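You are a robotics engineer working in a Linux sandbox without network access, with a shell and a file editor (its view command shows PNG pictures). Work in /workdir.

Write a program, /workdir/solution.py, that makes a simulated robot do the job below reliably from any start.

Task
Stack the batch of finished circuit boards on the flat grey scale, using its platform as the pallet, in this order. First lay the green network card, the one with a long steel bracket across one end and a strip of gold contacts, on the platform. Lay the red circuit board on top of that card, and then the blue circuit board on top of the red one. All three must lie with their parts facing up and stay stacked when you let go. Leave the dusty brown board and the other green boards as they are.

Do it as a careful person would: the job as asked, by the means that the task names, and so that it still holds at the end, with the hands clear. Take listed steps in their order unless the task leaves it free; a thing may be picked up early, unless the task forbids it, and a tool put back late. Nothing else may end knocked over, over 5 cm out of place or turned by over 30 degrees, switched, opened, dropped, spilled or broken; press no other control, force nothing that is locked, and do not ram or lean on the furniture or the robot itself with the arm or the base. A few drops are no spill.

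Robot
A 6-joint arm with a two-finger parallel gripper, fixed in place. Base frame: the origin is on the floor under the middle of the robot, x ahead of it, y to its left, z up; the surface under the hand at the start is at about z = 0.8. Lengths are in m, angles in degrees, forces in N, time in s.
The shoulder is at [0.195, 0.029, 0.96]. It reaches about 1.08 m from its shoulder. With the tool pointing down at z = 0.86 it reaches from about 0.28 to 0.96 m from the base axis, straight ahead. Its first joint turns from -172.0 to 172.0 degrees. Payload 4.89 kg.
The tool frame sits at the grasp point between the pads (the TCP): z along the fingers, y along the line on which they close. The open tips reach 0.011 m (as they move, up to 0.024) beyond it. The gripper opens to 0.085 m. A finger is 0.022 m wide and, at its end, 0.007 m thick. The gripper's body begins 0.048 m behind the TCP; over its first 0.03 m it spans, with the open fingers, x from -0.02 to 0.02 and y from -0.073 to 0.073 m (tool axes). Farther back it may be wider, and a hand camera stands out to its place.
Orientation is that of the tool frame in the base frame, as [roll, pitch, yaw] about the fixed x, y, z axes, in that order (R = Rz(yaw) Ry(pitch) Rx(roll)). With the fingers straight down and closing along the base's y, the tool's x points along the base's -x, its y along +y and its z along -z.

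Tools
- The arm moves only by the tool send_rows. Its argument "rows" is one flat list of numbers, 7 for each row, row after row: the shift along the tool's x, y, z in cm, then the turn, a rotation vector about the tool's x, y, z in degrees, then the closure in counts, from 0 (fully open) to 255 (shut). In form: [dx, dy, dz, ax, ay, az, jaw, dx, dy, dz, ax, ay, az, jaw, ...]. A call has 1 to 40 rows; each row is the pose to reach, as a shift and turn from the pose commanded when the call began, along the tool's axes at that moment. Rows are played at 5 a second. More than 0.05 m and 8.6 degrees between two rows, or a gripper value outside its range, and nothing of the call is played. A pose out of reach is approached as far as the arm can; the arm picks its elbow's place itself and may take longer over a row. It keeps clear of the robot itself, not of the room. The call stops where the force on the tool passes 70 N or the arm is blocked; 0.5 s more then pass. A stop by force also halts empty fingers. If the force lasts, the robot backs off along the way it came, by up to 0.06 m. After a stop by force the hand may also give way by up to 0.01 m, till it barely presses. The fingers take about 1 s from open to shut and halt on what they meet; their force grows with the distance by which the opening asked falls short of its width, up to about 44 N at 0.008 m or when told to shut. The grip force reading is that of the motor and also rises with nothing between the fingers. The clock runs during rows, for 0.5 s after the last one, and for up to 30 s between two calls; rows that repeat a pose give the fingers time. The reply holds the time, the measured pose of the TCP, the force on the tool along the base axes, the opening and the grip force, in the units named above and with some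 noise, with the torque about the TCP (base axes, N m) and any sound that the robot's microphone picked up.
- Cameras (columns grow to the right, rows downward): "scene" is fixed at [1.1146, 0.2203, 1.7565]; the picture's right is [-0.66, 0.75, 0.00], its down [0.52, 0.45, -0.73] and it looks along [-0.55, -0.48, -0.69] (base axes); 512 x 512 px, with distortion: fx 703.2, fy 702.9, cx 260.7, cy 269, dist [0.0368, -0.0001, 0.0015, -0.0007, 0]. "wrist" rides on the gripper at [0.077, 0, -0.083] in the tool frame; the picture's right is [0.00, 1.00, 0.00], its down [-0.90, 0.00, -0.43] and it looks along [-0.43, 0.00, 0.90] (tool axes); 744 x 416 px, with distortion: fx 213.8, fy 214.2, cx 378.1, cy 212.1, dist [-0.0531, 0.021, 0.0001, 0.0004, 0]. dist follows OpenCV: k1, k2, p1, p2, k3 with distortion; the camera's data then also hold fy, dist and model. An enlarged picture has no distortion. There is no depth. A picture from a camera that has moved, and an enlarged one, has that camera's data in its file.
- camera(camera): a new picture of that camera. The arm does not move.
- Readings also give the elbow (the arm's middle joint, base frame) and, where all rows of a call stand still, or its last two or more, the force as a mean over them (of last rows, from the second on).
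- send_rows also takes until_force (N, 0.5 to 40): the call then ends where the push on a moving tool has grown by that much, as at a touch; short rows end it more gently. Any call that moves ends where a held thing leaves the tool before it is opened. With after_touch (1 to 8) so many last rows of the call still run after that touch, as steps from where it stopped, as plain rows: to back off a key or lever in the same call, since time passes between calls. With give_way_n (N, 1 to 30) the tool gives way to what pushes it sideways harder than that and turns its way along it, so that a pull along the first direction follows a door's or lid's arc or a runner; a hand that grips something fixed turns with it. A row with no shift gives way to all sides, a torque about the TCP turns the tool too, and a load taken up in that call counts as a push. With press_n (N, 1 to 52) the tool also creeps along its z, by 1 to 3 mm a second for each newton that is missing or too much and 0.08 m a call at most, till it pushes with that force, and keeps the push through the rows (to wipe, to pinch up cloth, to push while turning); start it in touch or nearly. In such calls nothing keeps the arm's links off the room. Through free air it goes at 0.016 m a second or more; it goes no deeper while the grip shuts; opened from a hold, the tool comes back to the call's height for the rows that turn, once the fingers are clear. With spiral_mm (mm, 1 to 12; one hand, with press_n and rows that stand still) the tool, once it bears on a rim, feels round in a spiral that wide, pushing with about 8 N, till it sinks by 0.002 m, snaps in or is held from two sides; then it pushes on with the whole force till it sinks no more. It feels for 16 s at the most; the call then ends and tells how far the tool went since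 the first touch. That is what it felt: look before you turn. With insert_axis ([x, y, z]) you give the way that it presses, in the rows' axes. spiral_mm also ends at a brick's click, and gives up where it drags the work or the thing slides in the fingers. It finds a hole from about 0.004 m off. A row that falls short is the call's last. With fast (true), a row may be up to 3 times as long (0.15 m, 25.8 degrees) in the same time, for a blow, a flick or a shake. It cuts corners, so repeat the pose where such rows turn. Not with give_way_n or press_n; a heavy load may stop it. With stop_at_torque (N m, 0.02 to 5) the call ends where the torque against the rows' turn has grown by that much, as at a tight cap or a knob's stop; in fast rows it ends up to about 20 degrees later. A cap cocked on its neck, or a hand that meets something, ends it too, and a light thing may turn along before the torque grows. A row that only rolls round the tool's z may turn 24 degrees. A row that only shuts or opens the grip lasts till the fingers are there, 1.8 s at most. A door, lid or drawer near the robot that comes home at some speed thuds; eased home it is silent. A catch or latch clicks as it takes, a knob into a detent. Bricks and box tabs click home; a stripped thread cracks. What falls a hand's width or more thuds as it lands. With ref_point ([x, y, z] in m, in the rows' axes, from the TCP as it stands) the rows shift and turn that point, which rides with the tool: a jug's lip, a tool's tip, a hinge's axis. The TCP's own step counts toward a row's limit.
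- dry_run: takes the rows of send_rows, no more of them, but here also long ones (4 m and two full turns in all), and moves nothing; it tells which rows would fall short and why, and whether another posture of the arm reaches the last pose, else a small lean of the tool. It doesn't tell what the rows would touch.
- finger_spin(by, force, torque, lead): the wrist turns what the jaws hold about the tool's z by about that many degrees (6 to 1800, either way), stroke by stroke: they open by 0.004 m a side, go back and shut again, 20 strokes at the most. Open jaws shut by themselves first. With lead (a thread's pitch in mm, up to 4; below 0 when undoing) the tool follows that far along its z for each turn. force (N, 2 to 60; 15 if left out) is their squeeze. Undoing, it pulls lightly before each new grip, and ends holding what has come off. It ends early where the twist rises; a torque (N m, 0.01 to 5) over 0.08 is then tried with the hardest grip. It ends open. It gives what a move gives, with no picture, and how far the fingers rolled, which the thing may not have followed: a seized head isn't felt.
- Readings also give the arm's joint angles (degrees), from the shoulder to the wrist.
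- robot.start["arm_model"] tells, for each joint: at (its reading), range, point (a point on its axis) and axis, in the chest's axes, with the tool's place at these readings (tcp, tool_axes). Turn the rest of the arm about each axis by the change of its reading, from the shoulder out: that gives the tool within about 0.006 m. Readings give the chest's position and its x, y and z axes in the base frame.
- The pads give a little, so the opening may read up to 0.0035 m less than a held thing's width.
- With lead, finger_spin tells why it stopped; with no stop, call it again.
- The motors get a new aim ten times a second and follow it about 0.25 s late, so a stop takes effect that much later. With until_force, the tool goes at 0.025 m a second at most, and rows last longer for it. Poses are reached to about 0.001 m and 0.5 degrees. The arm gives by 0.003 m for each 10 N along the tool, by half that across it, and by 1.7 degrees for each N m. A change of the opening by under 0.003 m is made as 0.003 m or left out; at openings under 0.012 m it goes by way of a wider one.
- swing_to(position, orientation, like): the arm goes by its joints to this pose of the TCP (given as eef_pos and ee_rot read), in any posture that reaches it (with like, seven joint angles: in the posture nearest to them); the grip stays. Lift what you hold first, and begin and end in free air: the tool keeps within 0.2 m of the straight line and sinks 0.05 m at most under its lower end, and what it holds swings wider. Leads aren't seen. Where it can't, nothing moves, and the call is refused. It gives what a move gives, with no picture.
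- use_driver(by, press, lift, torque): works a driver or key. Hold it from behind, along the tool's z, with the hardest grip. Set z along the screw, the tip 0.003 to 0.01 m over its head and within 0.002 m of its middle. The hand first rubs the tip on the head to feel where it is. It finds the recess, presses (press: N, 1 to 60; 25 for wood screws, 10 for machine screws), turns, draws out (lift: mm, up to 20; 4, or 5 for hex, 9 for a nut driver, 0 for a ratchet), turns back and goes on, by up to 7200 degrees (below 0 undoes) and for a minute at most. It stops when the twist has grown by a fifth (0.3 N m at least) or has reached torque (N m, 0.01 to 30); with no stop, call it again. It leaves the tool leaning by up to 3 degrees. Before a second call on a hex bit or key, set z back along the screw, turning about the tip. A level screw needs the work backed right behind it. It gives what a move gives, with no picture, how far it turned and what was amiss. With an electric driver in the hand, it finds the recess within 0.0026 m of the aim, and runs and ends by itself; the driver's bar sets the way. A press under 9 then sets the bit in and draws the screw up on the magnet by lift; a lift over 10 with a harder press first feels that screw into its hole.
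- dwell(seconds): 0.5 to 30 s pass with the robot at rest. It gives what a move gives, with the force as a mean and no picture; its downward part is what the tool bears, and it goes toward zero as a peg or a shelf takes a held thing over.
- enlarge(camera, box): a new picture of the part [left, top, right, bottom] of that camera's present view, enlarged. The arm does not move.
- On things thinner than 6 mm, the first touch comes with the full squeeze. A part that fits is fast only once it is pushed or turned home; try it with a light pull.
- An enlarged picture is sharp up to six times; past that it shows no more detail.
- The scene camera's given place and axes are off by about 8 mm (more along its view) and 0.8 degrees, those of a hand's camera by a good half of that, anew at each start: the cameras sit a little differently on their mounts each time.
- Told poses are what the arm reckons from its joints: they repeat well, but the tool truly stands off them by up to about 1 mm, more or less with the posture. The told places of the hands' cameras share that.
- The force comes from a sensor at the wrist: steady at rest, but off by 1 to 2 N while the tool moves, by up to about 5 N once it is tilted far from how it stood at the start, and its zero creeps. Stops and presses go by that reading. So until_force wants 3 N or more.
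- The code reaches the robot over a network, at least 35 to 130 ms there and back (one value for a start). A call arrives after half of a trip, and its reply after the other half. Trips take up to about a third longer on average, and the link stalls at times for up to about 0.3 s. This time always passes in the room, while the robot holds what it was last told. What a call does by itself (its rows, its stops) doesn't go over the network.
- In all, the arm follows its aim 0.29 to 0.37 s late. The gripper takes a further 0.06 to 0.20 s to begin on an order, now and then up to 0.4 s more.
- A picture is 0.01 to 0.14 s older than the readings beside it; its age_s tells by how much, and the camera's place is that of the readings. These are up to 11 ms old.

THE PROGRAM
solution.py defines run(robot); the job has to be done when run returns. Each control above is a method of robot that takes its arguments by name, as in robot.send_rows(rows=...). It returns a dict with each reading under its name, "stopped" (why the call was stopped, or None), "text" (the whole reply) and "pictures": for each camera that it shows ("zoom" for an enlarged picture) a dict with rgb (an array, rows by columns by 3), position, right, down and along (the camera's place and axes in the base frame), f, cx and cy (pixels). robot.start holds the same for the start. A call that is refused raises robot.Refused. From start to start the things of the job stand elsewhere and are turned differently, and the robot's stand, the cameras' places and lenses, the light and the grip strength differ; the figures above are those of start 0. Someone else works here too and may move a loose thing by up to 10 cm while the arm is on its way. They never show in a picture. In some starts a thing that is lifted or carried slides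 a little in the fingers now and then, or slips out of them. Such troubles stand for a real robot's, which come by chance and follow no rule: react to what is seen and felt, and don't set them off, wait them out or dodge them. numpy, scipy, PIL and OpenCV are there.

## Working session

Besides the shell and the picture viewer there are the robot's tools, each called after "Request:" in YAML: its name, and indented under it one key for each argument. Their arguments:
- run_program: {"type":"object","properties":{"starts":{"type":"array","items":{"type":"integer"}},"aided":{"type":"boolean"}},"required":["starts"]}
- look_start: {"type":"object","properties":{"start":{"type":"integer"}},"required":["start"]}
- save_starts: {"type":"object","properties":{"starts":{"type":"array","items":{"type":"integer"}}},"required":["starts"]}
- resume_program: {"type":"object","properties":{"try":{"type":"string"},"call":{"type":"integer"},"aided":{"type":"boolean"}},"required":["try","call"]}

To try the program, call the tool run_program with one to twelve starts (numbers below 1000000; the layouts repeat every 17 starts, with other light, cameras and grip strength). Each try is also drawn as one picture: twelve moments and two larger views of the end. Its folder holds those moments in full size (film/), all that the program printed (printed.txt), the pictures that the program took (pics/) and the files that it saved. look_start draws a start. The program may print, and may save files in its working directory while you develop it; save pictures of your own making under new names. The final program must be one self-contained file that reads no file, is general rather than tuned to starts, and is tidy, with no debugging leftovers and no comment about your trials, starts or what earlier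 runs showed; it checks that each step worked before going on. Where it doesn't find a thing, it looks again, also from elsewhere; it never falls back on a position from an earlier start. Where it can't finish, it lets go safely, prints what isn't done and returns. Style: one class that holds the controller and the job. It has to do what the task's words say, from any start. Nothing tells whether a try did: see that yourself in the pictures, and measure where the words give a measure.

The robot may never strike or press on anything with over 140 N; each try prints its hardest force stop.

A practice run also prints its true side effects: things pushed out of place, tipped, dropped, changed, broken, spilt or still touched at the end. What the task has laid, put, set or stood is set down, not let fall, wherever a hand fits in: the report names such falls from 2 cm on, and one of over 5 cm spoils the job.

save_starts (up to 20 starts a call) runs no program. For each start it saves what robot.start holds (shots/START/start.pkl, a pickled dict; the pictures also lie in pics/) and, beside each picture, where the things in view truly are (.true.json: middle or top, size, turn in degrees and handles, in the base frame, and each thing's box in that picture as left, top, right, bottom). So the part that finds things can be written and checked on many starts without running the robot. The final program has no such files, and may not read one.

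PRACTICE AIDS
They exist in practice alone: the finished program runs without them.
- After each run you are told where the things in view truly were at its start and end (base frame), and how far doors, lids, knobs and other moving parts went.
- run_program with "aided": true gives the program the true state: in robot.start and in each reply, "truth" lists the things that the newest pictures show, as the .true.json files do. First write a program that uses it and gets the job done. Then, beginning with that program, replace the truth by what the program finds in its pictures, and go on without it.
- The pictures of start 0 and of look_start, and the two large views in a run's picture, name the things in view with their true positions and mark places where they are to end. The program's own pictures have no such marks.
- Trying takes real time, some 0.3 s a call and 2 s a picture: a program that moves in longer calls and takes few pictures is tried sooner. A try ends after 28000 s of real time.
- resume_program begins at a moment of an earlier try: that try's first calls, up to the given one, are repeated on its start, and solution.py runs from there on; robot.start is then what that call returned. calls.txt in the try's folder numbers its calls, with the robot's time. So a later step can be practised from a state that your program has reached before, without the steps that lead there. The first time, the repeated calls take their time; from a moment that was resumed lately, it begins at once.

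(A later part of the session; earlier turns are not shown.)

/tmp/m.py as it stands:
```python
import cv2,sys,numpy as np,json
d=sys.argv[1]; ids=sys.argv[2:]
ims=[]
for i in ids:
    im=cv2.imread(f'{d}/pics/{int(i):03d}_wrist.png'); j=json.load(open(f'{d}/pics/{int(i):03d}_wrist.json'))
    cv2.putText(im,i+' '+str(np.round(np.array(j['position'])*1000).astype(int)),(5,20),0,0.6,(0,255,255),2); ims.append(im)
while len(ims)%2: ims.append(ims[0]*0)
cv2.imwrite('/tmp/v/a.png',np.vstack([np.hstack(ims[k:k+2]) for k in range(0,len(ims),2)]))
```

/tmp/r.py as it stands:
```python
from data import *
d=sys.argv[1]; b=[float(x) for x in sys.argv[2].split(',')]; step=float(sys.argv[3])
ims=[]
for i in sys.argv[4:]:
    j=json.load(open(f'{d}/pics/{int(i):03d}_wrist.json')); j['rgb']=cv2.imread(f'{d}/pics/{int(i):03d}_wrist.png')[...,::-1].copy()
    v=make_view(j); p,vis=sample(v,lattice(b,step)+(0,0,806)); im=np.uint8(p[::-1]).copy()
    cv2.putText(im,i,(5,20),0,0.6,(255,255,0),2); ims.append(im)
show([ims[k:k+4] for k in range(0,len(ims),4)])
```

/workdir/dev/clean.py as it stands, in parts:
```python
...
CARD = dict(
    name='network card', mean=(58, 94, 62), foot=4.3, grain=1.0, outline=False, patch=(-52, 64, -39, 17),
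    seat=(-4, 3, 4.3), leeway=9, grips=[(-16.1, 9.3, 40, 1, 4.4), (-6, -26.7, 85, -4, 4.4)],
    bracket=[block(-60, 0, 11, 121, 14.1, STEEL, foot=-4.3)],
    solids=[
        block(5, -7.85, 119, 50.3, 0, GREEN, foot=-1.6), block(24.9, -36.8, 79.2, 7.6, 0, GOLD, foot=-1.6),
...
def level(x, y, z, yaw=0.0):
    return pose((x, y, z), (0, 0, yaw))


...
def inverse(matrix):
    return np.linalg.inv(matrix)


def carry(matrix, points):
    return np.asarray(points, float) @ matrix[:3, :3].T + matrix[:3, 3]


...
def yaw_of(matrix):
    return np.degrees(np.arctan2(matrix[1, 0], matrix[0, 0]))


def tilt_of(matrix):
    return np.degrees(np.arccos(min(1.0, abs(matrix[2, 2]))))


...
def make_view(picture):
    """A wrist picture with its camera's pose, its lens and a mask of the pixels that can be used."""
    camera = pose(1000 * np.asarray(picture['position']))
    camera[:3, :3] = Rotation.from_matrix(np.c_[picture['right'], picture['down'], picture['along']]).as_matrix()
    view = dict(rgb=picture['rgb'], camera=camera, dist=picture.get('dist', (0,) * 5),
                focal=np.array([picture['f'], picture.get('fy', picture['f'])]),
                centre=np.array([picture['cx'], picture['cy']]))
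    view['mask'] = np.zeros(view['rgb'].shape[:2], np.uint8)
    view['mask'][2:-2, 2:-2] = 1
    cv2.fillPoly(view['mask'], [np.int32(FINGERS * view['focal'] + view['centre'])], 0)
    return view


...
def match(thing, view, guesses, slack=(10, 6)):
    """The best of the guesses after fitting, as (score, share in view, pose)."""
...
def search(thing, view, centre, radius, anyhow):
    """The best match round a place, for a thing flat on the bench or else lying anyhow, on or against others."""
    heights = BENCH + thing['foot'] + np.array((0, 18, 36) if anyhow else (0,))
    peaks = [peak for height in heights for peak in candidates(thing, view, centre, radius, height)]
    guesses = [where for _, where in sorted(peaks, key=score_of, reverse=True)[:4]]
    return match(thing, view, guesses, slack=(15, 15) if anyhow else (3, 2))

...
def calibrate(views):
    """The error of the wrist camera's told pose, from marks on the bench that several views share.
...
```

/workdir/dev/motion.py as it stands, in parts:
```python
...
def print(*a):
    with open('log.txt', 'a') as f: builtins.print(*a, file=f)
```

View /tmp/v/a.png

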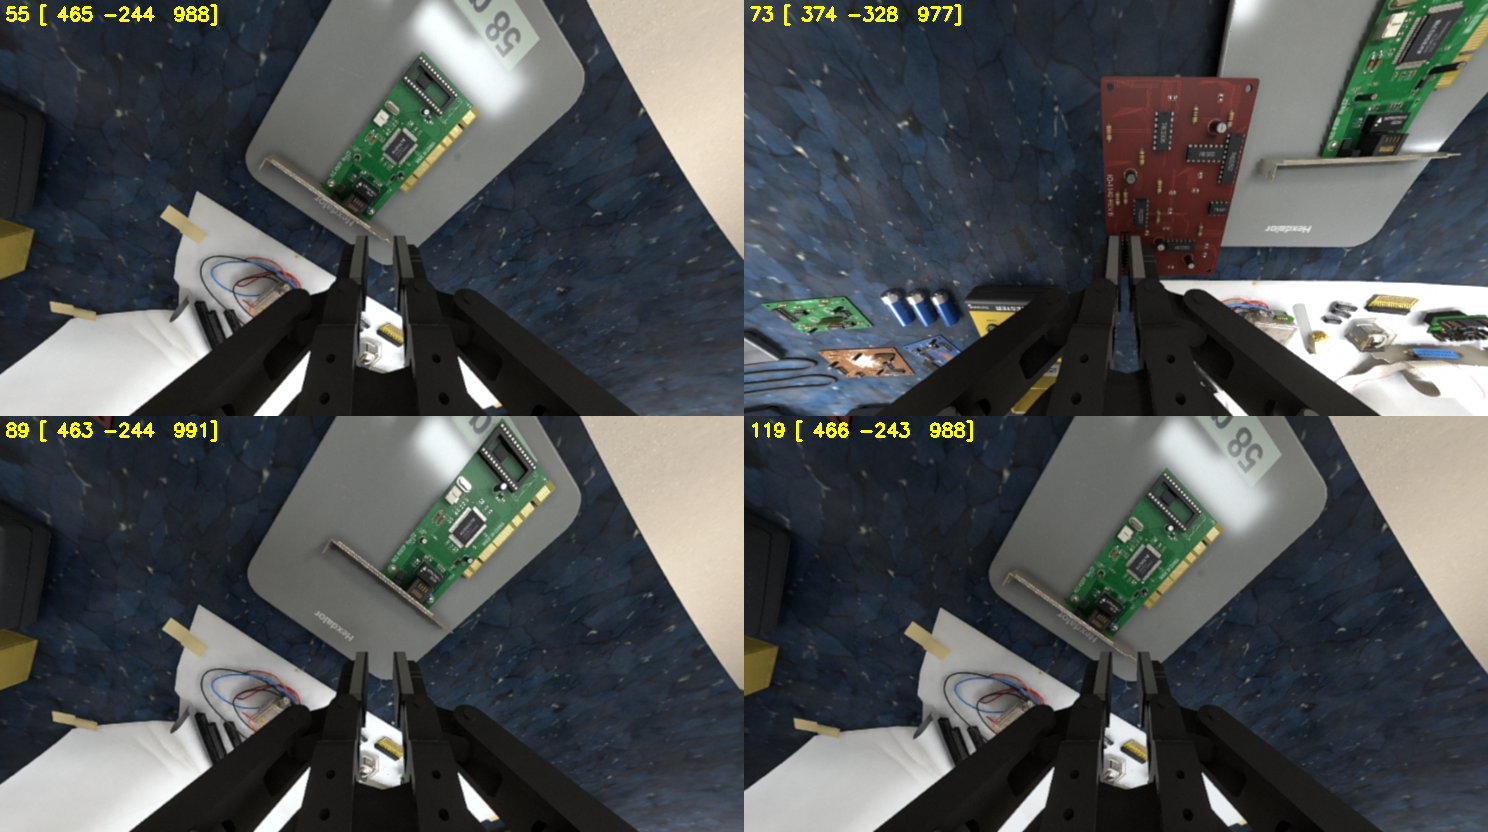

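Request:
run_program:
  starts: [126,127,128,129,130,131,132,133,134,135]

```text
start 126: the program ran to its end; ended at 453 s after 249 calls; force stops 0; side effects: wire plug was pushed out of place; picture: runs/026_start126/film.png
truly, at the start (base frame, m): network card middle [0.82, -0.385, 0.811], turned -137.0 degrees; parts scale pan top [0.494, -0.239, 0.818], turned -135.0 degrees; donor board middle [0.359, -0.431, 0.805], turned -32.0 degrees; blue circuit board middle [0.435, -0.739, 0.805], turned -135.0 degrees; parts scale middle [0.481, -0.226, 0.809], turned -135.0 degrees; parts scale tare button middle [0.381, -0.204, 0.819], slid to -0.0 (shut 0.0, open 0.002); 20-pin memory chip marked 006 middle [0.71, -0.285, 0.805], turned -147.0 degrees; edge connector adapter middle [0.743, -0.246, 0.804], turned -140.0 degrees; 20-pin memory chip marked 005 middle [0.717, -0.293, 0.805], turned -157.0 degrees; 16-pin memory chip middle [0.724, -0.305, 0.805], turned -143.0 degrees; jumper board middle [0.802, -0.212, 0.811], turned -118.0 degrees; clear relay middle [0.771, -0.287, 0.812], turned -128.0 degrees; tin signal modulator middle [0.661, -0.368, 0.813], turned -143.0 degrees; slot cover middle [0.72, -0.335, 0.805], turned -104.0 degrees; red wire middle [0.647, -0.388, 0.803]; nylon plug middle [0.752, -0.334, 0.808], turned -111.0 degrees
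truly, at the end (base frame, m): network card middle [0.493, -0.246, 0.827], turned 46.0 degrees; parts scale pan top [0.494, -0.239, 0.818], turned -135.0 degrees; donor board middle [0.488, -0.225, 0.836], turned -45.0 degrees; blue circuit board middle [0.487, -0.226, 0.846], turned 135.0 degrees; parts scale middle [0.481, -0.226, 0.809], turned -135.0 degrees; parts scale tare button middle [0.381, -0.204, 0.819], slid to -0.0 (shut 0.0, open 0.002); tin signal modulator middle [0.661, -0.368, 0.813], turned -143.0 degrees; red wire middle [0.647, -0.388, 0.803]; orange wire middle [0.652, -0.392, 0.805]; 20-pin memory chip marked 006 middle [0.71, -0.285, 0.805], turned -147.0 degrees; blue wire middle [0.643, -0.404, 0.804]; 20-pin memory chip marked 005 middle [0.717, -0.293, 0.805], turned -156.0 degrees; black wire middle [0.657, -0.404, 0.807]; black wire middle [0.65, -0.414, 0.808]; 16-pin memory chip middle [0.721, -0.302, 0.805], turned -142.0 degrees; slot cover middle [0.72, -0.335, 0.805], turned -104.0 degrees
truly, parts that move: parts scale tare button slides from 0 (shut) to 2 (open) mm: -0 at the start, -0 to -0 on the way, -0 at the end; cell tester load key slides from 0 (shut) to 2 (open) mm: -0 at the start, -0 to -0 on the way, -0 at the end; cell contact slider slides from 0 (shut) to 7 (open) mm: 0 at the start, 0 to 0 on the way, 0 at the end; board preheater power switch slides from 0 (shut) to 12 (open) mm: 0 at the start, 0 to 0 on the way, 0 at the end; fan rotor turns from 0 (shut) to 360 (open) degrees: -0 at the start, -0 to -0 on the way, -0 at the end; sprung cell contact slides from 0 (shut) to 4 (open) mm: -0 at the start, -0 to -0 on the way, -0 at the end; fume fan power switch slides from 0 (shut) to 12 (open) mm: 0 at the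 start, 0 to 0 on the way, 0 at the end
The network card slipped out of the fingers.
The network card slipped out of the fingers.
The network card slipped out of the fingers.
The network card lies on the scale.
The network card needs another look.
The network card slipped out of the fingers.
The network card lies on the scale.
The red board lies on the network card.
The blue board lies on the red board.

start 127: the program ran to its end; ended at 283 s after 142 calls; force stops 0; side effects: none; picture: runs/026_start127/film.png
truly, at the start (base frame, m): network card middle [0.82, -0.385, 0.811], turned -137.0 degrees; parts scale pan top [0.494, -0.239, 0.818], turned -135.0 degrees; donor board middle [0.252, -0.402, 0.805], turned -158.0 degrees; blue circuit board middle [0.607, -0.569, 0.805], turned 146.0 degrees; parts scale tare button middle [0.381, -0.204, 0.819], slid to -0.0 (shut 0.0, open 0.002); cell contact slider middle [0.453, -0.537, 0.839], slid to 0.0 (shut 0.0, open 0.007); cell tester load key middle [0.431, -0.585, 0.828], slid to -0.0 (shut 0.0, open 0.002); aa battery middle [0.377, -0.627, 0.807], turned -45.0 degrees; aa battery middle [0.358, -0.647, 0.807], turned -45.0 degrees; aa battery middle [0.338, -0.667, 0.807], turned -45.0 degrees; cell tester middle [0.456, -0.576, 0.821], turned -135.0 degrees; parts scale middle [0.481, -0.226, 0.809], turned -135.0 degrees; board with two cracked joints middle [0.279, -0.753, 0.805], turned -131.0 degrees
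truly, at the end (base frame, m): network card middle [0.493, -0.246, 0.827], turned 45.0 degrees; parts scale pan top [0.494, -0.239, 0.818], turned -135.0 degrees; donor board middle [0.488, -0.225, 0.836], turned -45.0 degrees; blue circuit board middle [0.488, -0.226, 0.846], turned 135.0 degrees; parts scale middle [0.481, -0.226, 0.809], turned -135.0 degrees; parts scale tare button middle [0.381, -0.204, 0.819], slid to -0.0 (shut 0.0, open 0.002); tin signal modulator middle [0.661, -0.368, 0.813], turned -143.0 degrees; red wire middle [0.646, -0.388, 0.803]; orange wire middle [0.652, -0.392, 0.805]; 20-pin memory chip marked 006 middle [0.71, -0.285, 0.805], turned -147.0 degrees; blue wire middle [0.643, -0.404, 0.804]; 20-pin memory chip marked 005 middle [0.717, -0.293, 0.805], turned -157.0 degrees; black wire middle [0.657, -0.405, 0.807]; black wire middle [0.65, -0.414, 0.808]; 16-pin memory chip middle [0.724, -0.306, 0.805], turned -143.0 degrees; slot cover middle [0.72, -0.336, 0.805], turned -104.0 degrees
truly, parts that move: parts scale tare button slides from 0 (shut) to 2 (open) mm: -0 at the start, -0 to -0 on the way, -0 at the end; cell contact slider slides from 0 (shut) to 7 (open) mm: 0 at the start, 0 to 0 on the way, 0 at the end; cell tester load key slides from 0 (shut) to 2 (open) mm: -0 at the start, -0 to -0 on the way, -0 at the end; board preheater power switch slides from 0 (shut) to 12 (open) mm: 0 at the start, 0 to 0 on the way, 0 at the end; fan rotor turns from 0 (shut) to 360 (open) degrees: -0 at the start, -0 to -0 on the way, -0 at the end; sprung cell contact slides from 0 (shut) to 4 (open) mm: -0 at the start, -0 to -0 on the way, -0 at the end
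The network card slipped out of the fingers.
The network card lies on the scale.
The red board lies on the network card.
The blue board lies on the red board.

start 128: the program ran to its end; ended at 222 s after 95 calls; force stops 0; side effects: none; picture: runs/026_start128/film.png
truly, at the start (base frame, m): network card middle [0.82, -0.314, 0.811], turned -137.0 degrees; parts scale pan top [0.494, -0.168, 0.818], turned -135.0 degrees; donor board middle [0.282, -0.452, 0.805], turned 9.0 degrees; blue circuit board middle [0.435, -0.668, 0.805], turned -135.0 degrees; parts scale middle [0.481, -0.155, 0.809], turned -135.0 degrees; parts scale tare button middle [0.381, -0.134, 0.819], slid to -0.0 (shut 0.0, open 0.002); edge connector adapter middle [0.743, -0.175, 0.804], turned -140.0 degrees; jumper board middle [0.802, -0.142, 0.811], turned -118.0 degrees; 20-pin memory chip marked 006 middle [0.71, -0.214, 0.805], turned -147.0 degrees; 20-pin memory chip marked 005 middle [0.717, -0.223, 0.805], turned -157.0 degrees; 16-pin memory chip middle [0.724, -0.235, 0.805], turned -143.0 degrees; clear relay middle [0.771, -0.216, 0.812], turned -128.0 degrees; slot cover middle [0.72, -0.265, 0.805], turned -104.0 degrees; tin signal modulator middle [0.661, -0.297, 0.813], turned -143.0 degrees; nylon plug middle [0.752, -0.263, 0.808], turned -111.0 degrees; printer port bracket middle [0.852, -0.176, 0.813], turned -127.0 degrees
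truly, at the end (base frame, m): network card middle [0.492, -0.175, 0.827], turned 46.0 degrees; parts scale pan top [0.494, -0.168, 0.818], turned -135.0 degrees; donor board middle [0.486, -0.154, 0.836], turned -44.0 degrees; blue circuit board middle [0.484, -0.156, 0.846], turned 135.0 degrees; parts scale middle [0.481, -0.155, 0.809], turned -135.0 degrees; parts scale tare button middle [0.381, -0.134, 0.819], slid to -0.0 (shut 0.0, open 0.002); tin signal modulator middle [0.661, -0.297, 0.813], turned -143.0 degrees; red wire middle [0.647, -0.317, 0.803]; orange wire middle [0.652, -0.321, 0.805]; 20-pin memory chip marked 006 middle [0.71, -0.214, 0.805], turned -147.0 degrees; blue wire middle [0.643, -0.333, 0.804]; 20-pin memory chip marked 005 middle [0.717, -0.223, 0.805], turned -157.0 degrees; black wire middle [0.657, -0.334, 0.807]; black wire middle [0.65, -0.343, 0.808]; 16-pin memory chip middle [0.724, -0.235, 0.805], turned -143.0 degrees; slot cover middle [0.72, -0.265, 0.805], turned -104.0 degrees
truly, parts that move: parts scale tare button slides from 0 (shut) to 2 (open) mm: -0 at the start, -0 to -0 on the way, -0 at the end; cell tester load key slides from 0 (shut) to 2 (open) mm: -0 at the start, -0 to -0 on the way, -0 at the end; cell contact slider slides from 0 (shut) to 7 (open) mm: 0 at the start, 0 to 0 on the way, 0 at the end; fan rotor turns from 0 (shut) to 360 (open) degrees: -0 at the start, -0 to -0 on the way, -0 at the end; fume fan power switch slides from 0 (shut) to 12 (open) mm: 0 at the start, 0 to 0 on the way, 0 at the end; board preheater power switch slides from 0 (shut) to 12 (open) mm: 0 at the start, 0 to 0 on the way, 0 at the end; sprung cell contact slides from 0 (shut) to 4 (open) mm: -0 at the start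, -0 to -0 on the way, -0 at the end
The network card lies on the scale.
The red board lies on the network card.
The blue board lies on the red board.

start 129: the program ran to its end; ended at 220 s after 96 calls; force stops 0; side effects: none; picture: runs/026_start129/film.png
truly, at the start (base frame, m): network card middle [0.855, -0.35, 0.811], turned -137.0 degrees; parts scale pan top [0.529, -0.204, 0.818], turned -135.0 degrees; donor board middle [0.156, -0.431, 0.805], turned -89.0 degrees; blue circuit board middle [0.452, -0.66, 0.805], turned 42.0 degrees; aa battery middle [0.373, -0.631, 0.807], turned -45.0 degrees; aa battery middle [0.393, -0.611, 0.807], turned -45.0 degrees; aa battery middle [0.413, -0.592, 0.807], turned -45.0 degrees; cell tester load key middle [0.466, -0.549, 0.828], slid to -0.0 (shut 0.0, open 0.002); cell contact slider middle [0.489, -0.501, 0.839], slid to 0.0 (shut 0.0, open 0.007); board with two cracked joints middle [0.315, -0.718, 0.805], turned -131.0 degrees; cell tester middle [0.492, -0.541, 0.821], turned -135.0 degrees; solder reel middle [0.219, -0.764, 0.812], turned -127.0 degrees; brown circuit board middle [0.389, -0.792, 0.805], turned -135.0 degrees; brass tip cleaner middle [0.171, -0.815, 0.81], turned -135.0 degrees; used cell box middle [0.579, -0.618, 0.821], turned -135.0 degrees; soldering iron middle [0.228, -0.868, 0.842], turned -135.0 degrees
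truly, at the end (base frame, m): network card middle [0.528, -0.211, 0.827], turned 45.0 degrees; parts scale pan top [0.529, -0.204, 0.818], turned -135.0 degrees; donor board middle [0.523, -0.19, 0.836], turned -46.0 degrees; blue circuit board middle [0.523, -0.191, 0.846], turned 134.0 degrees; parts scale middle [0.516, -0.191, 0.809], turned -135.0 degrees; parts scale tare button middle [0.417, -0.169, 0.819], slid to -0.0 (shut 0.0, open 0.002); tin signal modulator middle [0.697, -0.333, 0.813], turned -143.0 degrees; red wire middle [0.682, -0.352, 0.803]; orange wire middle [0.688, -0.357, 0.805]; 20-pin memory chip marked 006 middle [0.746, -0.25, 0.805], turned -147.0 degrees; blue wire middle [0.679, -0.368, 0.804]; black wire middle [0.692, -0.369, 0.807]; 20-pin memory chip marked 005 middle [0.752, -0.258, 0.805], turned -157.0 degrees; black wire middle [0.685, -0.379, 0.808]; 16-pin memory chip middle [0.76, -0.27, 0.805], turned -143.0 degrees; slot cover middle [0.756, -0.3, 0.805], turned -104.0 degrees
truly, parts that move: cell tester load key slides from 0 (shut) to 2 (open) mm: -0 at the start, -0 to -0 on the way, -0 at the end; cell contact slider slides from 0 (shut) to 7 (open) mm: 0 at the start, 0 to 0 on the way, 0 at the end; fan rotor turns from 0 (shut) to 360 (open) degrees: -0 at the start, -0 to -0 on the way, -0 at the end; board preheater power switch slides from 0 (shut) to 12 (open) mm: 0 at the start, 0 to 0 on the way, 0 at the end; sprung cell contact slides from 0 (shut) to 4 (open) mm: -0 at the start, -0 to -0 on the way, -0 at the end; parts scale tare button slides from 0 (shut) to 2 (open) mm: -0 at the start, -0 to -0 on the way, -0 at the end; fume fan power switch slides from 0 (shut) to 12 (open) mm: 0 at the start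, 0 to 0 on the way, 0 at the end
The network card lies on the scale.
The red board lies on the network card.
The blue board lies on the red board.

start 130: the program ran to its end; ended at 275 s after 118 calls; force stops 0; side effects: none; picture: runs/026_start130/film.png
truly, at the start (base frame, m): network card middle [0.855, -0.42, 0.811], turned -137.0 degrees; parts scale pan top [0.529, -0.274, 0.818], turned -135.0 degrees; donor board middle [0.192, -0.606, 0.805], turned 113.0 degrees; blue circuit board middle [0.468, -0.731, 0.805], turned 137.0 degrees; parts scale middle [0.516, -0.262, 0.809], turned -135.0 degrees; parts scale tare button middle [0.416, -0.24, 0.819], slid to -0.0 (shut 0.0, open 0.002); tin signal modulator middle [0.697, -0.403, 0.813], turned -143.0 degrees; red wire middle [0.682, -0.423, 0.803]; orange wire middle [0.687, -0.428, 0.805]; blue wire middle [0.679, -0.439, 0.804]; 20-pin memory chip marked 006 middle [0.746, -0.32, 0.805], turned -147.0 degrees; black wire middle [0.692, -0.44, 0.807]; black wire middle [0.685, -0.45, 0.808]; 20-pin memory chip marked 005 middle [0.752, -0.329, 0.805], turned -157.0 degrees; 16-pin memory chip middle [0.76, -0.341, 0.805], turned -143.0 degrees; cell contact slider middle [0.489, -0.572, 0.839], slid to 0.0 (shut 0.0, open 0.007)
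truly, at the end (base frame, m): network card middle [0.529, -0.28, 0.827], turned 46.0 degrees; parts scale pan top [0.529, -0.274, 0.818], turned -135.0 degrees; donor board middle [0.523, -0.258, 0.836], turned -45.0 degrees; blue circuit board middle [0.522, -0.259, 0.846], turned 135.0 degrees; parts scale middle [0.516, -0.262, 0.809], turned -135.0 degrees; parts scale tare button middle [0.416, -0.24, 0.819], slid to -0.0 (shut 0.0, open 0.002); tin signal modulator middle [0.697, -0.403, 0.813], turned -143.0 degrees; red wire middle [0.682, -0.423, 0.803]; orange wire middle [0.687, -0.428, 0.805]; 20-pin memory chip marked 006 middle [0.746, -0.32, 0.805], turned -147.0 degrees; blue wire middle [0.679, -0.439, 0.804]; 20-pin memory chip marked 005 middle [0.752, -0.329, 0.805], turned -157.0 degrees; black wire middle [0.692, -0.44, 0.807]; black wire middle [0.685, -0.45, 0.808]; 16-pin memory chip middle [0.76, -0.341, 0.805], turned -143.0 degrees; slot cover middle [0.756, -0.371, 0.805], turned -104.0 degrees
truly, parts that move: parts scale tare button slides from 0 (shut) to 2 (open) mm: -0 at the start, -0 to -0 on the way, -0 at the end; cell contact slider slides from 0 (shut) to 7 (open) mm: 0 at the start, 0 to 0 on the way, 0 at the end; cell tester load key slides from 0 (shut) to 2 (open) mm: -0 at the start, -0 to -0 on the way, -0 at the end; board preheater power switch slides from 0 (shut) to 12 (open) mm: 0 at the start, 0 to 0 on the way, 0 at the end; sprung cell contact slides from 0 (shut) to 4 (open) mm: -0 at the start, -0 to -0 on the way, -0 at the end; fume fan power switch slides from 0 (shut) to 12 (open) mm: 0 at the start, 0 to 0 on the way, 0 at the end
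The network card lies on the scale.
The red board lies on the network card.
The blue board slipped out of the fingers.
The blue board lies on the red board.

start 131: the program ran to its end; ended at 261 s after 117 calls; force stops 0; side effects: none; picture: runs/026_start131/film.png
truly, at the start (base frame, m): network card middle [0.749, -0.385, 0.811], turned -137.0 degrees; parts scale pan top [0.423, -0.239, 0.818], turned -135.0 degrees; donor board middle [0.262, -0.484, 0.805], turned -156.0 degrees; blue circuit board middle [0.364, -0.739, 0.805], turned -135.0 degrees; aa battery middle [0.287, -0.647, 0.807], turned -45.0 degrees; aa battery middle [0.267, -0.667, 0.807], turned -45.0 degrees; aa battery middle [0.307, -0.627, 0.807], turned -45.0 degrees; cell tester load key middle [0.36, -0.585, 0.828], slid to -0.0 (shut 0.0, open 0.002); cell contact slider middle [0.383, -0.537, 0.839], slid to 0.0 (shut 0.0, open 0.007); cell tester middle [0.385, -0.576, 0.821], turned -135.0 degrees; board with two cracked joints middle [0.209, -0.753, 0.805], turned -131.0 degrees; solder reel middle [0.113, -0.799, 0.812], turned -127.0 degrees; brown circuit board middle [0.283, -0.827, 0.805], turned -135.0 degrees; used cell box middle [0.472, -0.653, 0.821], turned -135.0 degrees; brass tip cleaner middle [0.065, -0.85, 0.81], turned -135.0 degrees; iron stand middle [0.127, -0.898, 0.825], turned -135.0 degrees
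truly, at the end (base frame, m): network card middle [0.422, -0.246, 0.827], turned 46.0 degrees; parts scale pan top [0.423, -0.239, 0.818], turned -135.0 degrees; donor board middle [0.416, -0.225, 0.836], turned -45.0 degrees; blue circuit board middle [0.415, -0.225, 0.846], turned 135.0 degrees; parts scale middle [0.41, -0.226, 0.809], turned -135.0 degrees; parts scale tare button middle [0.31, -0.204, 0.819], slid to -0.0 (shut 0.0, open 0.002); tin signal modulator middle [0.591, -0.368, 0.813], turned -143.0 degrees; red wire middle [0.576, -0.388, 0.803]; orange wire middle [0.582, -0.392, 0.805]; 20-pin memory chip marked 006 middle [0.64, -0.285, 0.805], turned -147.0 degrees; blue wire middle [0.573, -0.404, 0.804]; 20-pin memory chip marked 005 middle [0.646, -0.293, 0.805], turned -157.0 degrees; black wire middle [0.586, -0.404, 0.807]; black wire middle [0.579, -0.414, 0.808]; 16-pin memory chip middle [0.654, -0.305, 0.805], turned -143.0 degrees; slot cover middle [0.65, -0.335, 0.805], turned -104.0 degrees
truly, parts that move: cell tester load key slides from 0 (shut) to 2 (open) mm: -0 at the start, -0 to -0 on the way, -0 at the end; cell contact slider slides from 0 (shut) to 7 (open) mm: 0 at the start, 0 to 0 on the way, 0 at the end; parts scale tare button slides from 0 (shut) to 2 (open) mm: -0 at the start, -0 to -0 on the way, -0 at the end; board preheater power switch slides from 0 (shut) to 12 (open) mm: 0 at the start, 0 to 0 on the way, 0 at the end; sprung cell contact slides from 0 (shut) to 4 (open) mm: -0 at the start, -0 to -0 on the way, -0 at the end; fume fan power switch slides from 0 (shut) to 12 (open) mm: 0 at the start, 0 to 0 on the way, 0 at the end
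The network card lies on the scale.
The red board lies on the network card.
The blue board slipped out of the fingers.
The blue board lies on the red board.

start 132: the program ran to its end; ended at 306 s after 151 calls; force stops 0; side effects: none; picture: runs/026_start132/film.png
truly, at the start (base frame, m): network card middle [0.785, -0.42, 0.811], turned -137.0 degrees; parts scale pan top [0.458, -0.274, 0.818], turned -135.0 degrees; donor board middle [0.183, -0.493, 0.805], turned 113.0 degrees; blue circuit board middle [0.4, -0.774, 0.805], turned -135.0 degrees; parts scale middle [0.446, -0.262, 0.809], turned -135.0 degrees; parts scale tare button middle [0.346, -0.24, 0.819], slid to -0.0 (shut 0.0, open 0.002); 20-pin memory chip marked 006 middle [0.675, -0.32, 0.805], turned -147.0 degrees; 20-pin memory chip marked 005 middle [0.682, -0.329, 0.805], turned -157.0 degrees; edge connector adapter middle [0.708, -0.281, 0.804], turned -140.0 degrees; tin signal modulator middle [0.626, -0.403, 0.813], turned -143.0 degrees; 16-pin memory chip middle [0.689, -0.341, 0.805], turned -143.0 degrees; red wire middle [0.611, -0.423, 0.803]; orange wire middle [0.617, -0.428, 0.805]; blue wire middle [0.608, -0.439, 0.804]; slot cover middle [0.685, -0.371, 0.805], turned -104.0 degrees; black wire middle [0.622, -0.44, 0.807]
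truly, at the end (base frame, m): network card middle [0.458, -0.282, 0.827], turned 45.0 degrees; parts scale pan top [0.458, -0.274, 0.818], turned -135.0 degrees; donor board middle [0.452, -0.261, 0.836], turned -45.0 degrees; blue circuit board middle [0.452, -0.262, 0.846], turned 135.0 degrees; parts scale middle [0.446, -0.262, 0.809], turned -135.0 degrees; parts scale tare button middle [0.346, -0.24, 0.819], slid to -0.0 (shut 0.0, open 0.002); tin signal modulator middle [0.626, -0.403, 0.813], turned -143.0 degrees; red wire middle [0.611, -0.423, 0.803]; orange wire middle [0.617, -0.428, 0.805]; 20-pin memory chip marked 006 middle [0.675, -0.32, 0.805], turned -147.0 degrees; blue wire middle [0.608, -0.439, 0.804]; black wire middle [0.622, -0.44, 0.807]; 20-pin memory chip marked 005 middle [0.682, -0.329, 0.805], turned -157.0 degrees; black wire middle [0.614, -0.45, 0.808]; 16-pin memory chip middle [0.689, -0.341, 0.805], turned -143.0 degrees; slot cover middle [0.685, -0.371, 0.805], turned -104.0 degrees
truly, parts that move: parts scale tare button slides from 0 (shut) to 2 (open) mm: -0 at the start, -0 to -0 on the way, -0 at the end; cell contact slider slides from 0 (shut) to 7 (open) mm: 0 at the start, 0 to 0 on the way, 0 at the end; cell tester load key slides from 0 (shut) to 2 (open) mm: -0 at the start, -0 to -0 on the way, -0 at the end; board preheater power switch slides from 0 (shut) to 12 (open) mm: 0 at the start, 0 to 0 on the way, 0 at the end; sprung cell contact slides from 0 (shut) to 4 (open) mm: -0 at the start, -0 to -0 on the way, -0 at the end
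The network card lies on the scale.
The red board slipped out of the fingers.
The red board slipped out of the fingers.
The red board lies on the network card.
The blue board slipped out of the fingers.
The blue board lies on the red board.

start 133: the program ran to its end; ended at 221 s after 96 calls; force stops 0; side effects: none; picture: runs/026_start133/film.png
truly, at the start (base frame, m): network card middle [0.785, -0.42, 0.811], turned -137.0 degrees; parts scale pan top [0.458, -0.274, 0.818], turned -135.0 degrees; donor board middle [0.326, -0.354, 0.805], turned -51.0 degrees; blue circuit board middle [0.4, -0.774, 0.805], turned -135.0 degrees; jumper board middle [0.767, -0.248, 0.811], turned -118.0 degrees; edge connector adapter middle [0.708, -0.281, 0.804], turned -140.0 degrees; parts scale middle [0.446, -0.262, 0.809], turned -135.0 degrees; 20-pin memory chip marked 006 middle [0.675, -0.32, 0.805], turned -147.0 degrees; 20-pin memory chip marked 005 middle [0.682, -0.329, 0.805], turned -157.0 degrees; clear relay middle [0.735, -0.322, 0.812], turned -128.0 degrees; 16-pin memory chip middle [0.689, -0.341, 0.805], turned -143.0 degrees; parts scale tare button middle [0.346, -0.24, 0.819], slid to -0.0 (shut 0.0, open 0.002); printer port bracket middle [0.817, -0.282, 0.813], turned -127.0 degrees; slot cover middle [0.685, -0.371, 0.805], turned -104.0 degrees; nylon plug middle [0.716, -0.369, 0.808], turned -111.0 degrees; tin signal modulator middle [0.626, -0.403, 0.813], turned -143.0 degrees
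truly, at the end (base frame, m): network card middle [0.457, -0.284, 0.827], turned 45.0 degrees; parts scale pan top [0.458, -0.274, 0.818], turned -135.0 degrees; donor board middle [0.451, -0.263, 0.836], turned -44.0 degrees; blue circuit board middle [0.452, -0.264, 0.846], turned 136.0 degrees; parts scale middle [0.446, -0.262, 0.809], turned -135.0 degrees; parts scale tare button middle [0.346, -0.24, 0.819], slid to -0.0 (shut 0.0, open 0.002); tin signal modulator middle [0.626, -0.403, 0.813], turned -143.0 degrees; red wire middle [0.611, -0.423, 0.803]; orange wire middle [0.617, -0.428, 0.805]; 20-pin memory chip marked 006 middle [0.675, -0.32, 0.805], turned -147.0 degrees; blue wire middle [0.608, -0.439, 0.804]; 20-pin memory chip marked 005 middle [0.682, -0.329, 0.805], turned -157.0 degrees; black wire middle [0.622, -0.44, 0.807]; black wire middle [0.614, -0.45, 0.808]; 16-pin memory chip middle [0.689, -0.341, 0.805], turned -143.0 degrees; slot cover middle [0.685, -0.371, 0.805], turned -104.0 degrees
truly, parts that move: parts scale tare button slides from 0 (shut) to 2 (open) mm: -0 at the start, -0 to -0 on the way, -0 at the end; cell contact slider slides from 0 (shut) to 7 (open) mm: 0 at the start, 0 to 0 on the way, 0 at the end; cell tester load key slides from 0 (shut) to 2 (open) mm: -0 at the start, -0 to -0 on the way, -0 at the end; board preheater power switch slides from 0 (shut) to 12 (open) mm: 0 at the start, 0 to 0 on the way, 0 at the end; sprung cell contact slides from 0 (shut) to 4 (open) mm: -0 at the start, -0 to -0 on the way, -0 at the end; fume fan power switch slides from 0 (shut) to 12 (open) mm: 0 at the start, 0 to 0 on the way, 0 at the end
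The network card lies on the scale.
The red board lies on the network card.
The blue board lies on the red board.

start 134: the program ran to its end; ended at 248 s after 108 calls; force stops 0; side effects: none; picture: runs/026_start134/film.png
truly, at the start (base frame, m): network card middle [0.82, -0.385, 0.811], turned -137.0 degrees; parts scale pan top [0.494, -0.239, 0.818], turned -135.0 degrees; donor board middle [0.166, -0.581, 0.805], turned 155.0 degrees; blue circuit board middle [0.42, -0.723, 0.805], turned 59.0 degrees; parts scale middle [0.481, -0.226, 0.809], turned -135.0 degrees; parts scale tare button middle [0.381, -0.204, 0.819], slid to -0.0 (shut 0.0, open 0.002); 20-pin memory chip marked 006 middle [0.71, -0.285, 0.805], turned -147.0 degrees; edge connector adapter middle [0.743, -0.246, 0.804], turned -140.0 degrees; 20-pin memory chip marked 005 middle [0.717, -0.293, 0.805], turned -157.0 degrees; 16-pin memory chip middle [0.724, -0.305, 0.805], turned -143.0 degrees; jumper board middle [0.802, -0.212, 0.811], turned -118.0 degrees; clear relay middle [0.771, -0.287, 0.812], turned -128.0 degrees; tin signal modulator middle [0.661, -0.368, 0.813], turned -143.0 degrees; slot cover middle [0.72, -0.335, 0.805], turned -104.0 degrees; red wire middle [0.647, -0.388, 0.803]; nylon plug middle [0.752, -0.334, 0.808], turned -111.0 degrees
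truly, at the end (base frame, m): network card middle [0.493, -0.245, 0.827], turned 46.0 degrees; parts scale pan top [0.494, -0.239, 0.818], turned -135.0 degrees; donor board middle [0.487, -0.225, 0.836], turned -44.0 degrees; blue circuit board middle [0.485, -0.228, 0.846], turned 135.0 degrees; parts scale middle [0.481, -0.226, 0.809], turned -135.0 degrees; parts scale tare button middle [0.381, -0.204, 0.819], slid to -0.0 (shut 0.0, open 0.002); tin signal modulator middle [0.661, -0.368, 0.813], turned -143.0 degrees; red wire middle [0.647, -0.388, 0.803]; 20-pin memory chip marked 006 middle [0.71, -0.285, 0.805], turned -147.0 degrees; orange wire middle [0.652, -0.392, 0.805]; blue wire middle [0.643, -0.404, 0.804]; 20-pin memory chip marked 005 middle [0.717, -0.293, 0.805], turned -157.0 degrees; black wire middle [0.657, -0.404, 0.807]; black wire middle [0.65, -0.414, 0.808]; 16-pin memory chip middle [0.724, -0.305, 0.805], turned -143.0 degrees; slot cover middle [0.72, -0.335, 0.805], turned -104.0 degrees
truly, parts that move: parts scale tare button slides from 0 (shut) to 2 (open) mm: -0 at the start, -0 to -0 on the way, -0 at the end; cell tester load key slides from 0 (shut) to 2 (open) mm: -0 at the start, -0 to -0 on the way, -0 at the end; cell contact slider slides from 0 (shut) to 7 (open) mm: 0 at the start, 0 to 0 on the way, 0 at the end; board preheater power switch slides from 0 (shut) to 12 (open) mm: 0 at the start, 0 to 0 on the way, 0 at the end; sprung cell contact slides from 0 (shut) to 4 (open) mm: -0 at the start, -0 to -0 on the way, -0 at the end; fume fan power switch slides from 0 (shut) to 12 (open) mm: 0 at the start, 0 to 0 on the way, 0 at the end; fan rotor turns from 0 (shut) to 360 (open) degrees: -0 at the start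, -0 to -0 on the way, -0 at the end
The network card lies on the scale.
The red board lies on the network card.
The blue board lies on the red board.

start 135: the program ran to its end; ended at 330 s after 164 calls; force stops 0; side effects: none; picture: runs/026_start135/film.png
truly, at the start (base frame, m): network card middle [0.82, -0.385, 0.811], turned -137.0 degrees; parts scale pan top [0.494, -0.239, 0.818], turned -135.0 degrees; donor board middle [0.384, -0.408, 0.805], turned 121.0 degrees; blue circuit board middle [0.412, -0.726, 0.805], turned -36.0 degrees; parts scale tare button middle [0.381, -0.204, 0.819], slid to -0.0 (shut 0.0, open 0.002); parts scale middle [0.481, -0.226, 0.809], turned -135.0 degrees; cell contact slider middle [0.453, -0.537, 0.839], slid to 0.0 (shut 0.0, open 0.007); cell tester load key middle [0.431, -0.585, 0.828], slid to -0.0 (shut 0.0, open 0.002); cell tester middle [0.456, -0.576, 0.821], turned -135.0 degrees; tin signal modulator middle [0.661, -0.368, 0.813], turned -143.0 degrees; red wire middle [0.647, -0.388, 0.803]; blue wire middle [0.643, -0.404, 0.804]; orange wire middle [0.652, -0.392, 0.805]; black wire middle [0.65, -0.414, 0.808]; black wire middle [0.657, -0.404, 0.807]
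truly, at the end (base frame, m): network card middle [0.493, -0.246, 0.827], turned 45.0 degrees; parts scale pan top [0.494, -0.239, 0.818], turned -135.0 degrees; donor board middle [0.487, -0.225, 0.836], turned -46.0 degrees; blue circuit board middle [0.488, -0.225, 0.846], turned -45.0 degrees; parts scale middle [0.481, -0.226, 0.809], turned -135.0 degrees; parts scale tare button middle [0.381, -0.204, 0.819], slid to -0.0 (shut 0.0, open 0.002); tin signal modulator middle [0.661, -0.368, 0.813], turned -143.0 degrees; red wire middle [0.647, -0.388, 0.803]; orange wire middle [0.652, -0.392, 0.805]; 20-pin memory chip marked 006 middle [0.71, -0.285, 0.805], turned -147.0 degrees; blue wire middle [0.643, -0.404, 0.804]; black wire middle [0.657, -0.404, 0.807]; 20-pin memory chip marked 005 middle [0.717, -0.293, 0.805], turned -157.0 degrees; black wire middle [0.65, -0.414, 0.808]; 16-pin memory chip middle [0.724, -0.305, 0.805], turned -143.0 degrees; slot cover middle [0.72, -0.335, 0.805], turned -104.0 degrees
truly, parts that move: parts scale tare button slides from 0 (shut) to 2 (open) mm: -0 at the start, -0 to -0 on the way, -0 at the end; cell contact slider slides from 0 (shut) to 7 (open) mm: 0 at the start, 0 to 0 on the way, 0 at the end; cell tester load key slides from 0 (shut) to 2 (open) mm: -0 at the start, -0 to -0 on the way, -0 at the end; board preheater power switch slides from 0 (shut) to 12 (open) mm: 0 at the start, 0 to 0 on the way, 0 at the end; fume fan power switch slides from 0 (shut) to 12 (open) mm: 0 at the start, 0 to 0 on the way, 0 at the end; sprung cell contact slides from 0 (shut) to 4 (open) mm: -0 at the start, -0 to -0 on the way, -0 at the end
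The network card lies on the scale.
The red board slipped out of the fingers.
The red board lies on the network card.
The blue board slipped out of the fingers.
The blue board slipped out of the fingers.
The blue board slipped out of the fingers.
The blue board lies on the red board.
```

```bash
cd /workdir && cat > /tmp/t.py <<'E'
from data import *
d=sys.argv[1]; hi=int(sys.argv[2])
fs=sorted(glob.glob(d+'/pics/*_wrist.png'))[1:]
def load(f):
    j=json.load(open(f[:-3]+'json')); j['rgb']=cv2.imread(f)[...,::-1].copy(); return make_view(j),j
V=[load(f)[0] for f in fs[:6]]; C,_=calibrate(V)
j0=json.load(open(d+'/pics/000_wrist.json')); print([k for k in j0])
W=level(820,-385,805.8,-47)
for f in fs[7:]:
    n=int(f.split('/')[-1][:3])
    if n>hi: break
    v,j=load(f); v['camera']=v['camera']@C
    c=v['camera']
    if c[0,3]<560 and c[2,3]>1040: continue
    fit=match(CARD,v,[W])
    if fit[0]<0.6: fit=max(fit,search(CARD,v,carry(c,(0,0,100)),140,True),match(CARD,v,[c@rel]) if 'rel' in dir() else (0,),key=score_of)
    if fit[0]>0.4: W=fit[2]; rel=inverse(c)@W
    print(n,np.int32(c[:3,3]),'%.2f'%fit[0],np.round(fit[2][:3,3],1),'yaw %.0f tilt %.1f'%(yaw_of(fit[2]),tilt_of(fit[2])),'cap in cam',np.round(carry(inverse(c)@fit[2],(-16.1,9.3,0)),1))
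E
dev/py /tmp/t.py runs/026_start126 125; dev/py /tmp/t.py runs/024_start110 112;  sed -n 26,100p runs/026_start126/calls.txt | sed 's/ s send_rows//; s/ s camera/c/' | tr '\n' ';'
```

```text
['position', 'right', 'down', 'along', 'f', 'cx', 'cy', 'fy', 'dist', 'model', 'age_s']
23 [ 845 -390  975] 0.79 [ 820.5 -386.4  805.4] yaw -47 tilt 3.5 cap in cam [-18.4 -42.9 167.1]
28 [ 891 -379  928] 0.82 [ 819.8 -387.3  803.2] yaw -47 tilt 3.1 cap in cam [ -1.1  18.  145.8]
34 [ 891 -380  914] 0.81 [ 819.8 -388.1  803.4] yaw -47 tilt 3.6 cap in cam [  0.1  22.7 133.2]
36 [ 891 -380  960] 0.81 [ 820.  -388.   849.9] yaw -47 tilt 2.6 cap in cam [ -0.   22.7 133. ]
46 [ 789 -293  973] 0.80 [ 773.9 -331.5  812.6] yaw -23 tilt 7.6 cap in cam [  7.8 -36.  158.4]
51 [ 849 -304  929] 0.83 [ 772.7 -332.7  809.5] yaw -23 tilt 5.1 cap in cam [ -0.4  16.6 146.9]
58 [ 798 -325  981] 0.81 [ 773.7 -331.8  812.9] yaw -23 tilt 8.4 cap in cam [-18.6 -41.2 164.3]
63 [ 852 -303  926] 0.82 [ 772.6 -332.6  809.4] yaw -23 tilt 4.8 cap in cam [ -0.5  16.9 147.2]
70 [ 787 -311  982] 0.81 [ 774.1 -331.4  813.2] yaw -23 tilt 8.2 cap in cam [-18.4 -55.1 158.5]
75 [ 808 -300  934] 0.77 [ 774.  -332.1  812.2] yaw -23 tilt 7.4 cap in cam [-14.9 -18.7 127.4]
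80 [ 804 -299  921] 0.79 [ 774.6 -332.3  812.2] yaw -23 tilt 7.1 cap in cam [-14.3 -13.8 114.2]
82 [ 805 -299  958] 0.78 [ 774.6 -331.4  849.8] yaw -22 tilt 7.9 cap in cam [-14.5 -13.7 114.1]
92 [ 541 -177  974] 0.69 [ 609.4 -167.7  817.6] yaw 86 tilt 12.6 cap in cam [-12.3 -13.1 162.9]
94 [ 585 -162  987] 0.78 [ 610.6 -167.6  815.8] yaw 87 tilt 11.6 cap in cam [-17.8 -54.3 159.9]
99 [ 576 -139  938] 0.77 [ 610.9 -167.3  814.2] yaw 87 tilt 10.8 cap in cam [-15.2 -20.3 127.8]
103 [ 575 -144  923] 0.75 [ 611.2 -167.2  814.1] yaw 87 tilt 10.4 cap in cam [-14.3 -13.5 113.8]
105 [ 574 -144  952] 0.75 [ 610.7 -167.7  843.8] yaw 88 tilt 11.8 cap in cam [-14.8 -13.3 113.8]
115 [ 506 -214  975] 0.18 [555.2 -36.  827.8] yaw -135 tilt 2.9 cap in cam [141.9  58.5 190.9]
120 [ 563 -189  985] 0.78 [ 587.3 -183.8  817.4] yaw 111 tilt 12.7 cap in cam [-17.3 -54.2 155.9]
124 [ 553 -171  942] 0.76 [ 587.6 -183.8  816.1] yaw 111 tilt 11.4 cap in cam [-14.1 -20.  127.9]
['position', 'right', 'down', 'along', 'f', 'cx', 'cy', 'fy', 'dist', 'model', 'age_s']
23 [ 837 -390  966] 0.79 [ 819.3 -386.3  805.8] yaw -47 tilt 3.1 cap in cam [-19.5 -49.1 154.4]
28 [ 883 -377  920] 0.81 [ 819.1 -386.4  804.6] yaw -48 tilt 3.5 cap in cam [ -1.   11.3 134.6]
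34 [ 884 -378  907] 0.80 [ 818.6 -388.   804.4] yaw -47 tilt 3.8 cap in cam [ -0.   17.5 123.7]
36 [ 884 -378  953] 0.80 [ 818.7 -388.1  850.1] yaw -47 tilt 3.4 cap in cam [ -0.   17.5 123.6]
46 [ 787 -312  966] 0.78 [ 786.2 -348.6  816.9] yaw -30 tilt 11.6 cap in cam [ 14.1 -47.7 139.4]
49 [ 804 -346  978] 0.79 [ 786.2 -348.7  816.4] yaw -29 tilt 11.0 cap in cam [-17.9 -47.9 153.5]
54 [ 847 -343  932] 0.79 [ 785.4 -349.   814.4] yaw -29 tilt 9.1 cap in cam [ -0.8  11.3 135.8]
58 [ 847 -339  919] 0.78 [ 785.4 -349.4  814.6] yaw -29 tilt 8.4 cap in cam [  0.1  17.3 123.4]
68 [ 804 -346  965] 0.81 [ 777.  -341.6  812.5] yaw -26 tilt 7.3 cap in cam [-26.2 -37.5 150.2]
73 [ 843 -320  924] 0.80 [ 776.2 -342.   810.6] yaw -26 tilt 5.4 cap in cam [ -0.7  11.4 136. ]
78 [ 842 -319  911] 0.81 [ 777.5 -341.8  810.6] yaw -20 tilt 5.8 cap in cam [ -0.   17.9 124.2]
80 [ 842 -319  949] 0.81 [ 777.5 -341.5  849.2] yaw -20 tilt 6.3 cap in cam [ -0.1  17.9 123.9]
89 [ 713 -231  966] 0.19 [ 554.8 -343.   828.6] yaw 44 tilt 13.1 cap in cam [-201.    -4.6  148.1]
92 [ 712 -232 1081] 0.77 [ 748.1 -304.5  823.7] yaw -13 tilt 13.4 cap in cam [  3.8 -54.9 257.4]
94 [ 753 -288  986] 0.79 [ 748.5 -305.2  821.8] yaw -13 tilt 13.0 cap in cam [-15.5 -62.7 150.5]
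99 [ 748 -294  942] 0.77 [ 749. -305.  822.] yaw -13 tilt 13.5 cap in cam [-12.5 -24.7 116.4]
103 [ 749 -291  929] 0.77 [ 749.2 -305.2  821.9] yaw -13 tilt 13.5 cap in cam [-13.6 -17.9 103.9]
106 [ 749 -291  958] 0.77 [ 749.4 -305.3  850.8] yaw -13 tilt 13.3 cap in cam [-13.7 -17.8 103.9]
109 [ 465 -272  944] 0.67 [ 491.5 -246.3  842.4] yaw 136 tilt 2.2 cap in cam [-14.  -17.8 103.9]
111 [ 465 -270  940] 0.66 [ 492.5 -244.3  838.7] yaw 135 tilt 2.9 cap in cam [-14.  -17.8 103.9]
26 84.6;27 84.7c;28 86.7;29 86.8c;30 88.9;31 90.0;32 91.3;33 92.8;34 96.9;35 97.0c;36 101.3;37 101.3c;38 106.7;39 108.3;40 110.5;41 110.5c;42 112.0;43 113.3;44 114.6;45 116.3;46 118.0;47 118.1c;48 120.0;49 121.7;50 123.8;51 123.9c;52 125.4;53 126.7;54 128.0;55 129.5;56 132.2;57 132.3c;58 134.2;59 135.9;60 138.0;61 138.0c;62 139.5;63 141.8;64 143.2;65 143.3c;66 145.2;67 145.3c;68 150.0;69 151.1;70 152.4;71 153.9;72 156.6;73 156.6c;74 159.7;75 159.8c;76 164.4;77 164.4c;78 166.3;79 168.0;80 170.1;81 170.2c;82 171.8;83 173.9;84 175.3;85 175.4c;86 177.1;87 177.1c;88 179.4;89 180.5;90 181.9;91 183.4;92 186.5;93 186.6c;94 190.0;95 190.1c;96 196.1;97 196.2c;98 204.6;99 204.7c;100 206.6;
```

```bash
cd /workdir && python /tmp/m.py runs/026_start126 46 51 82 92; cp /tmp/v/a.png /tmp/v/b.png;  dev/py /tmp/r.py runs/026_start126 680,840,-400,-240 0.45 9 46 58 70 82 92 94 115
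```

```text
(no output)
```

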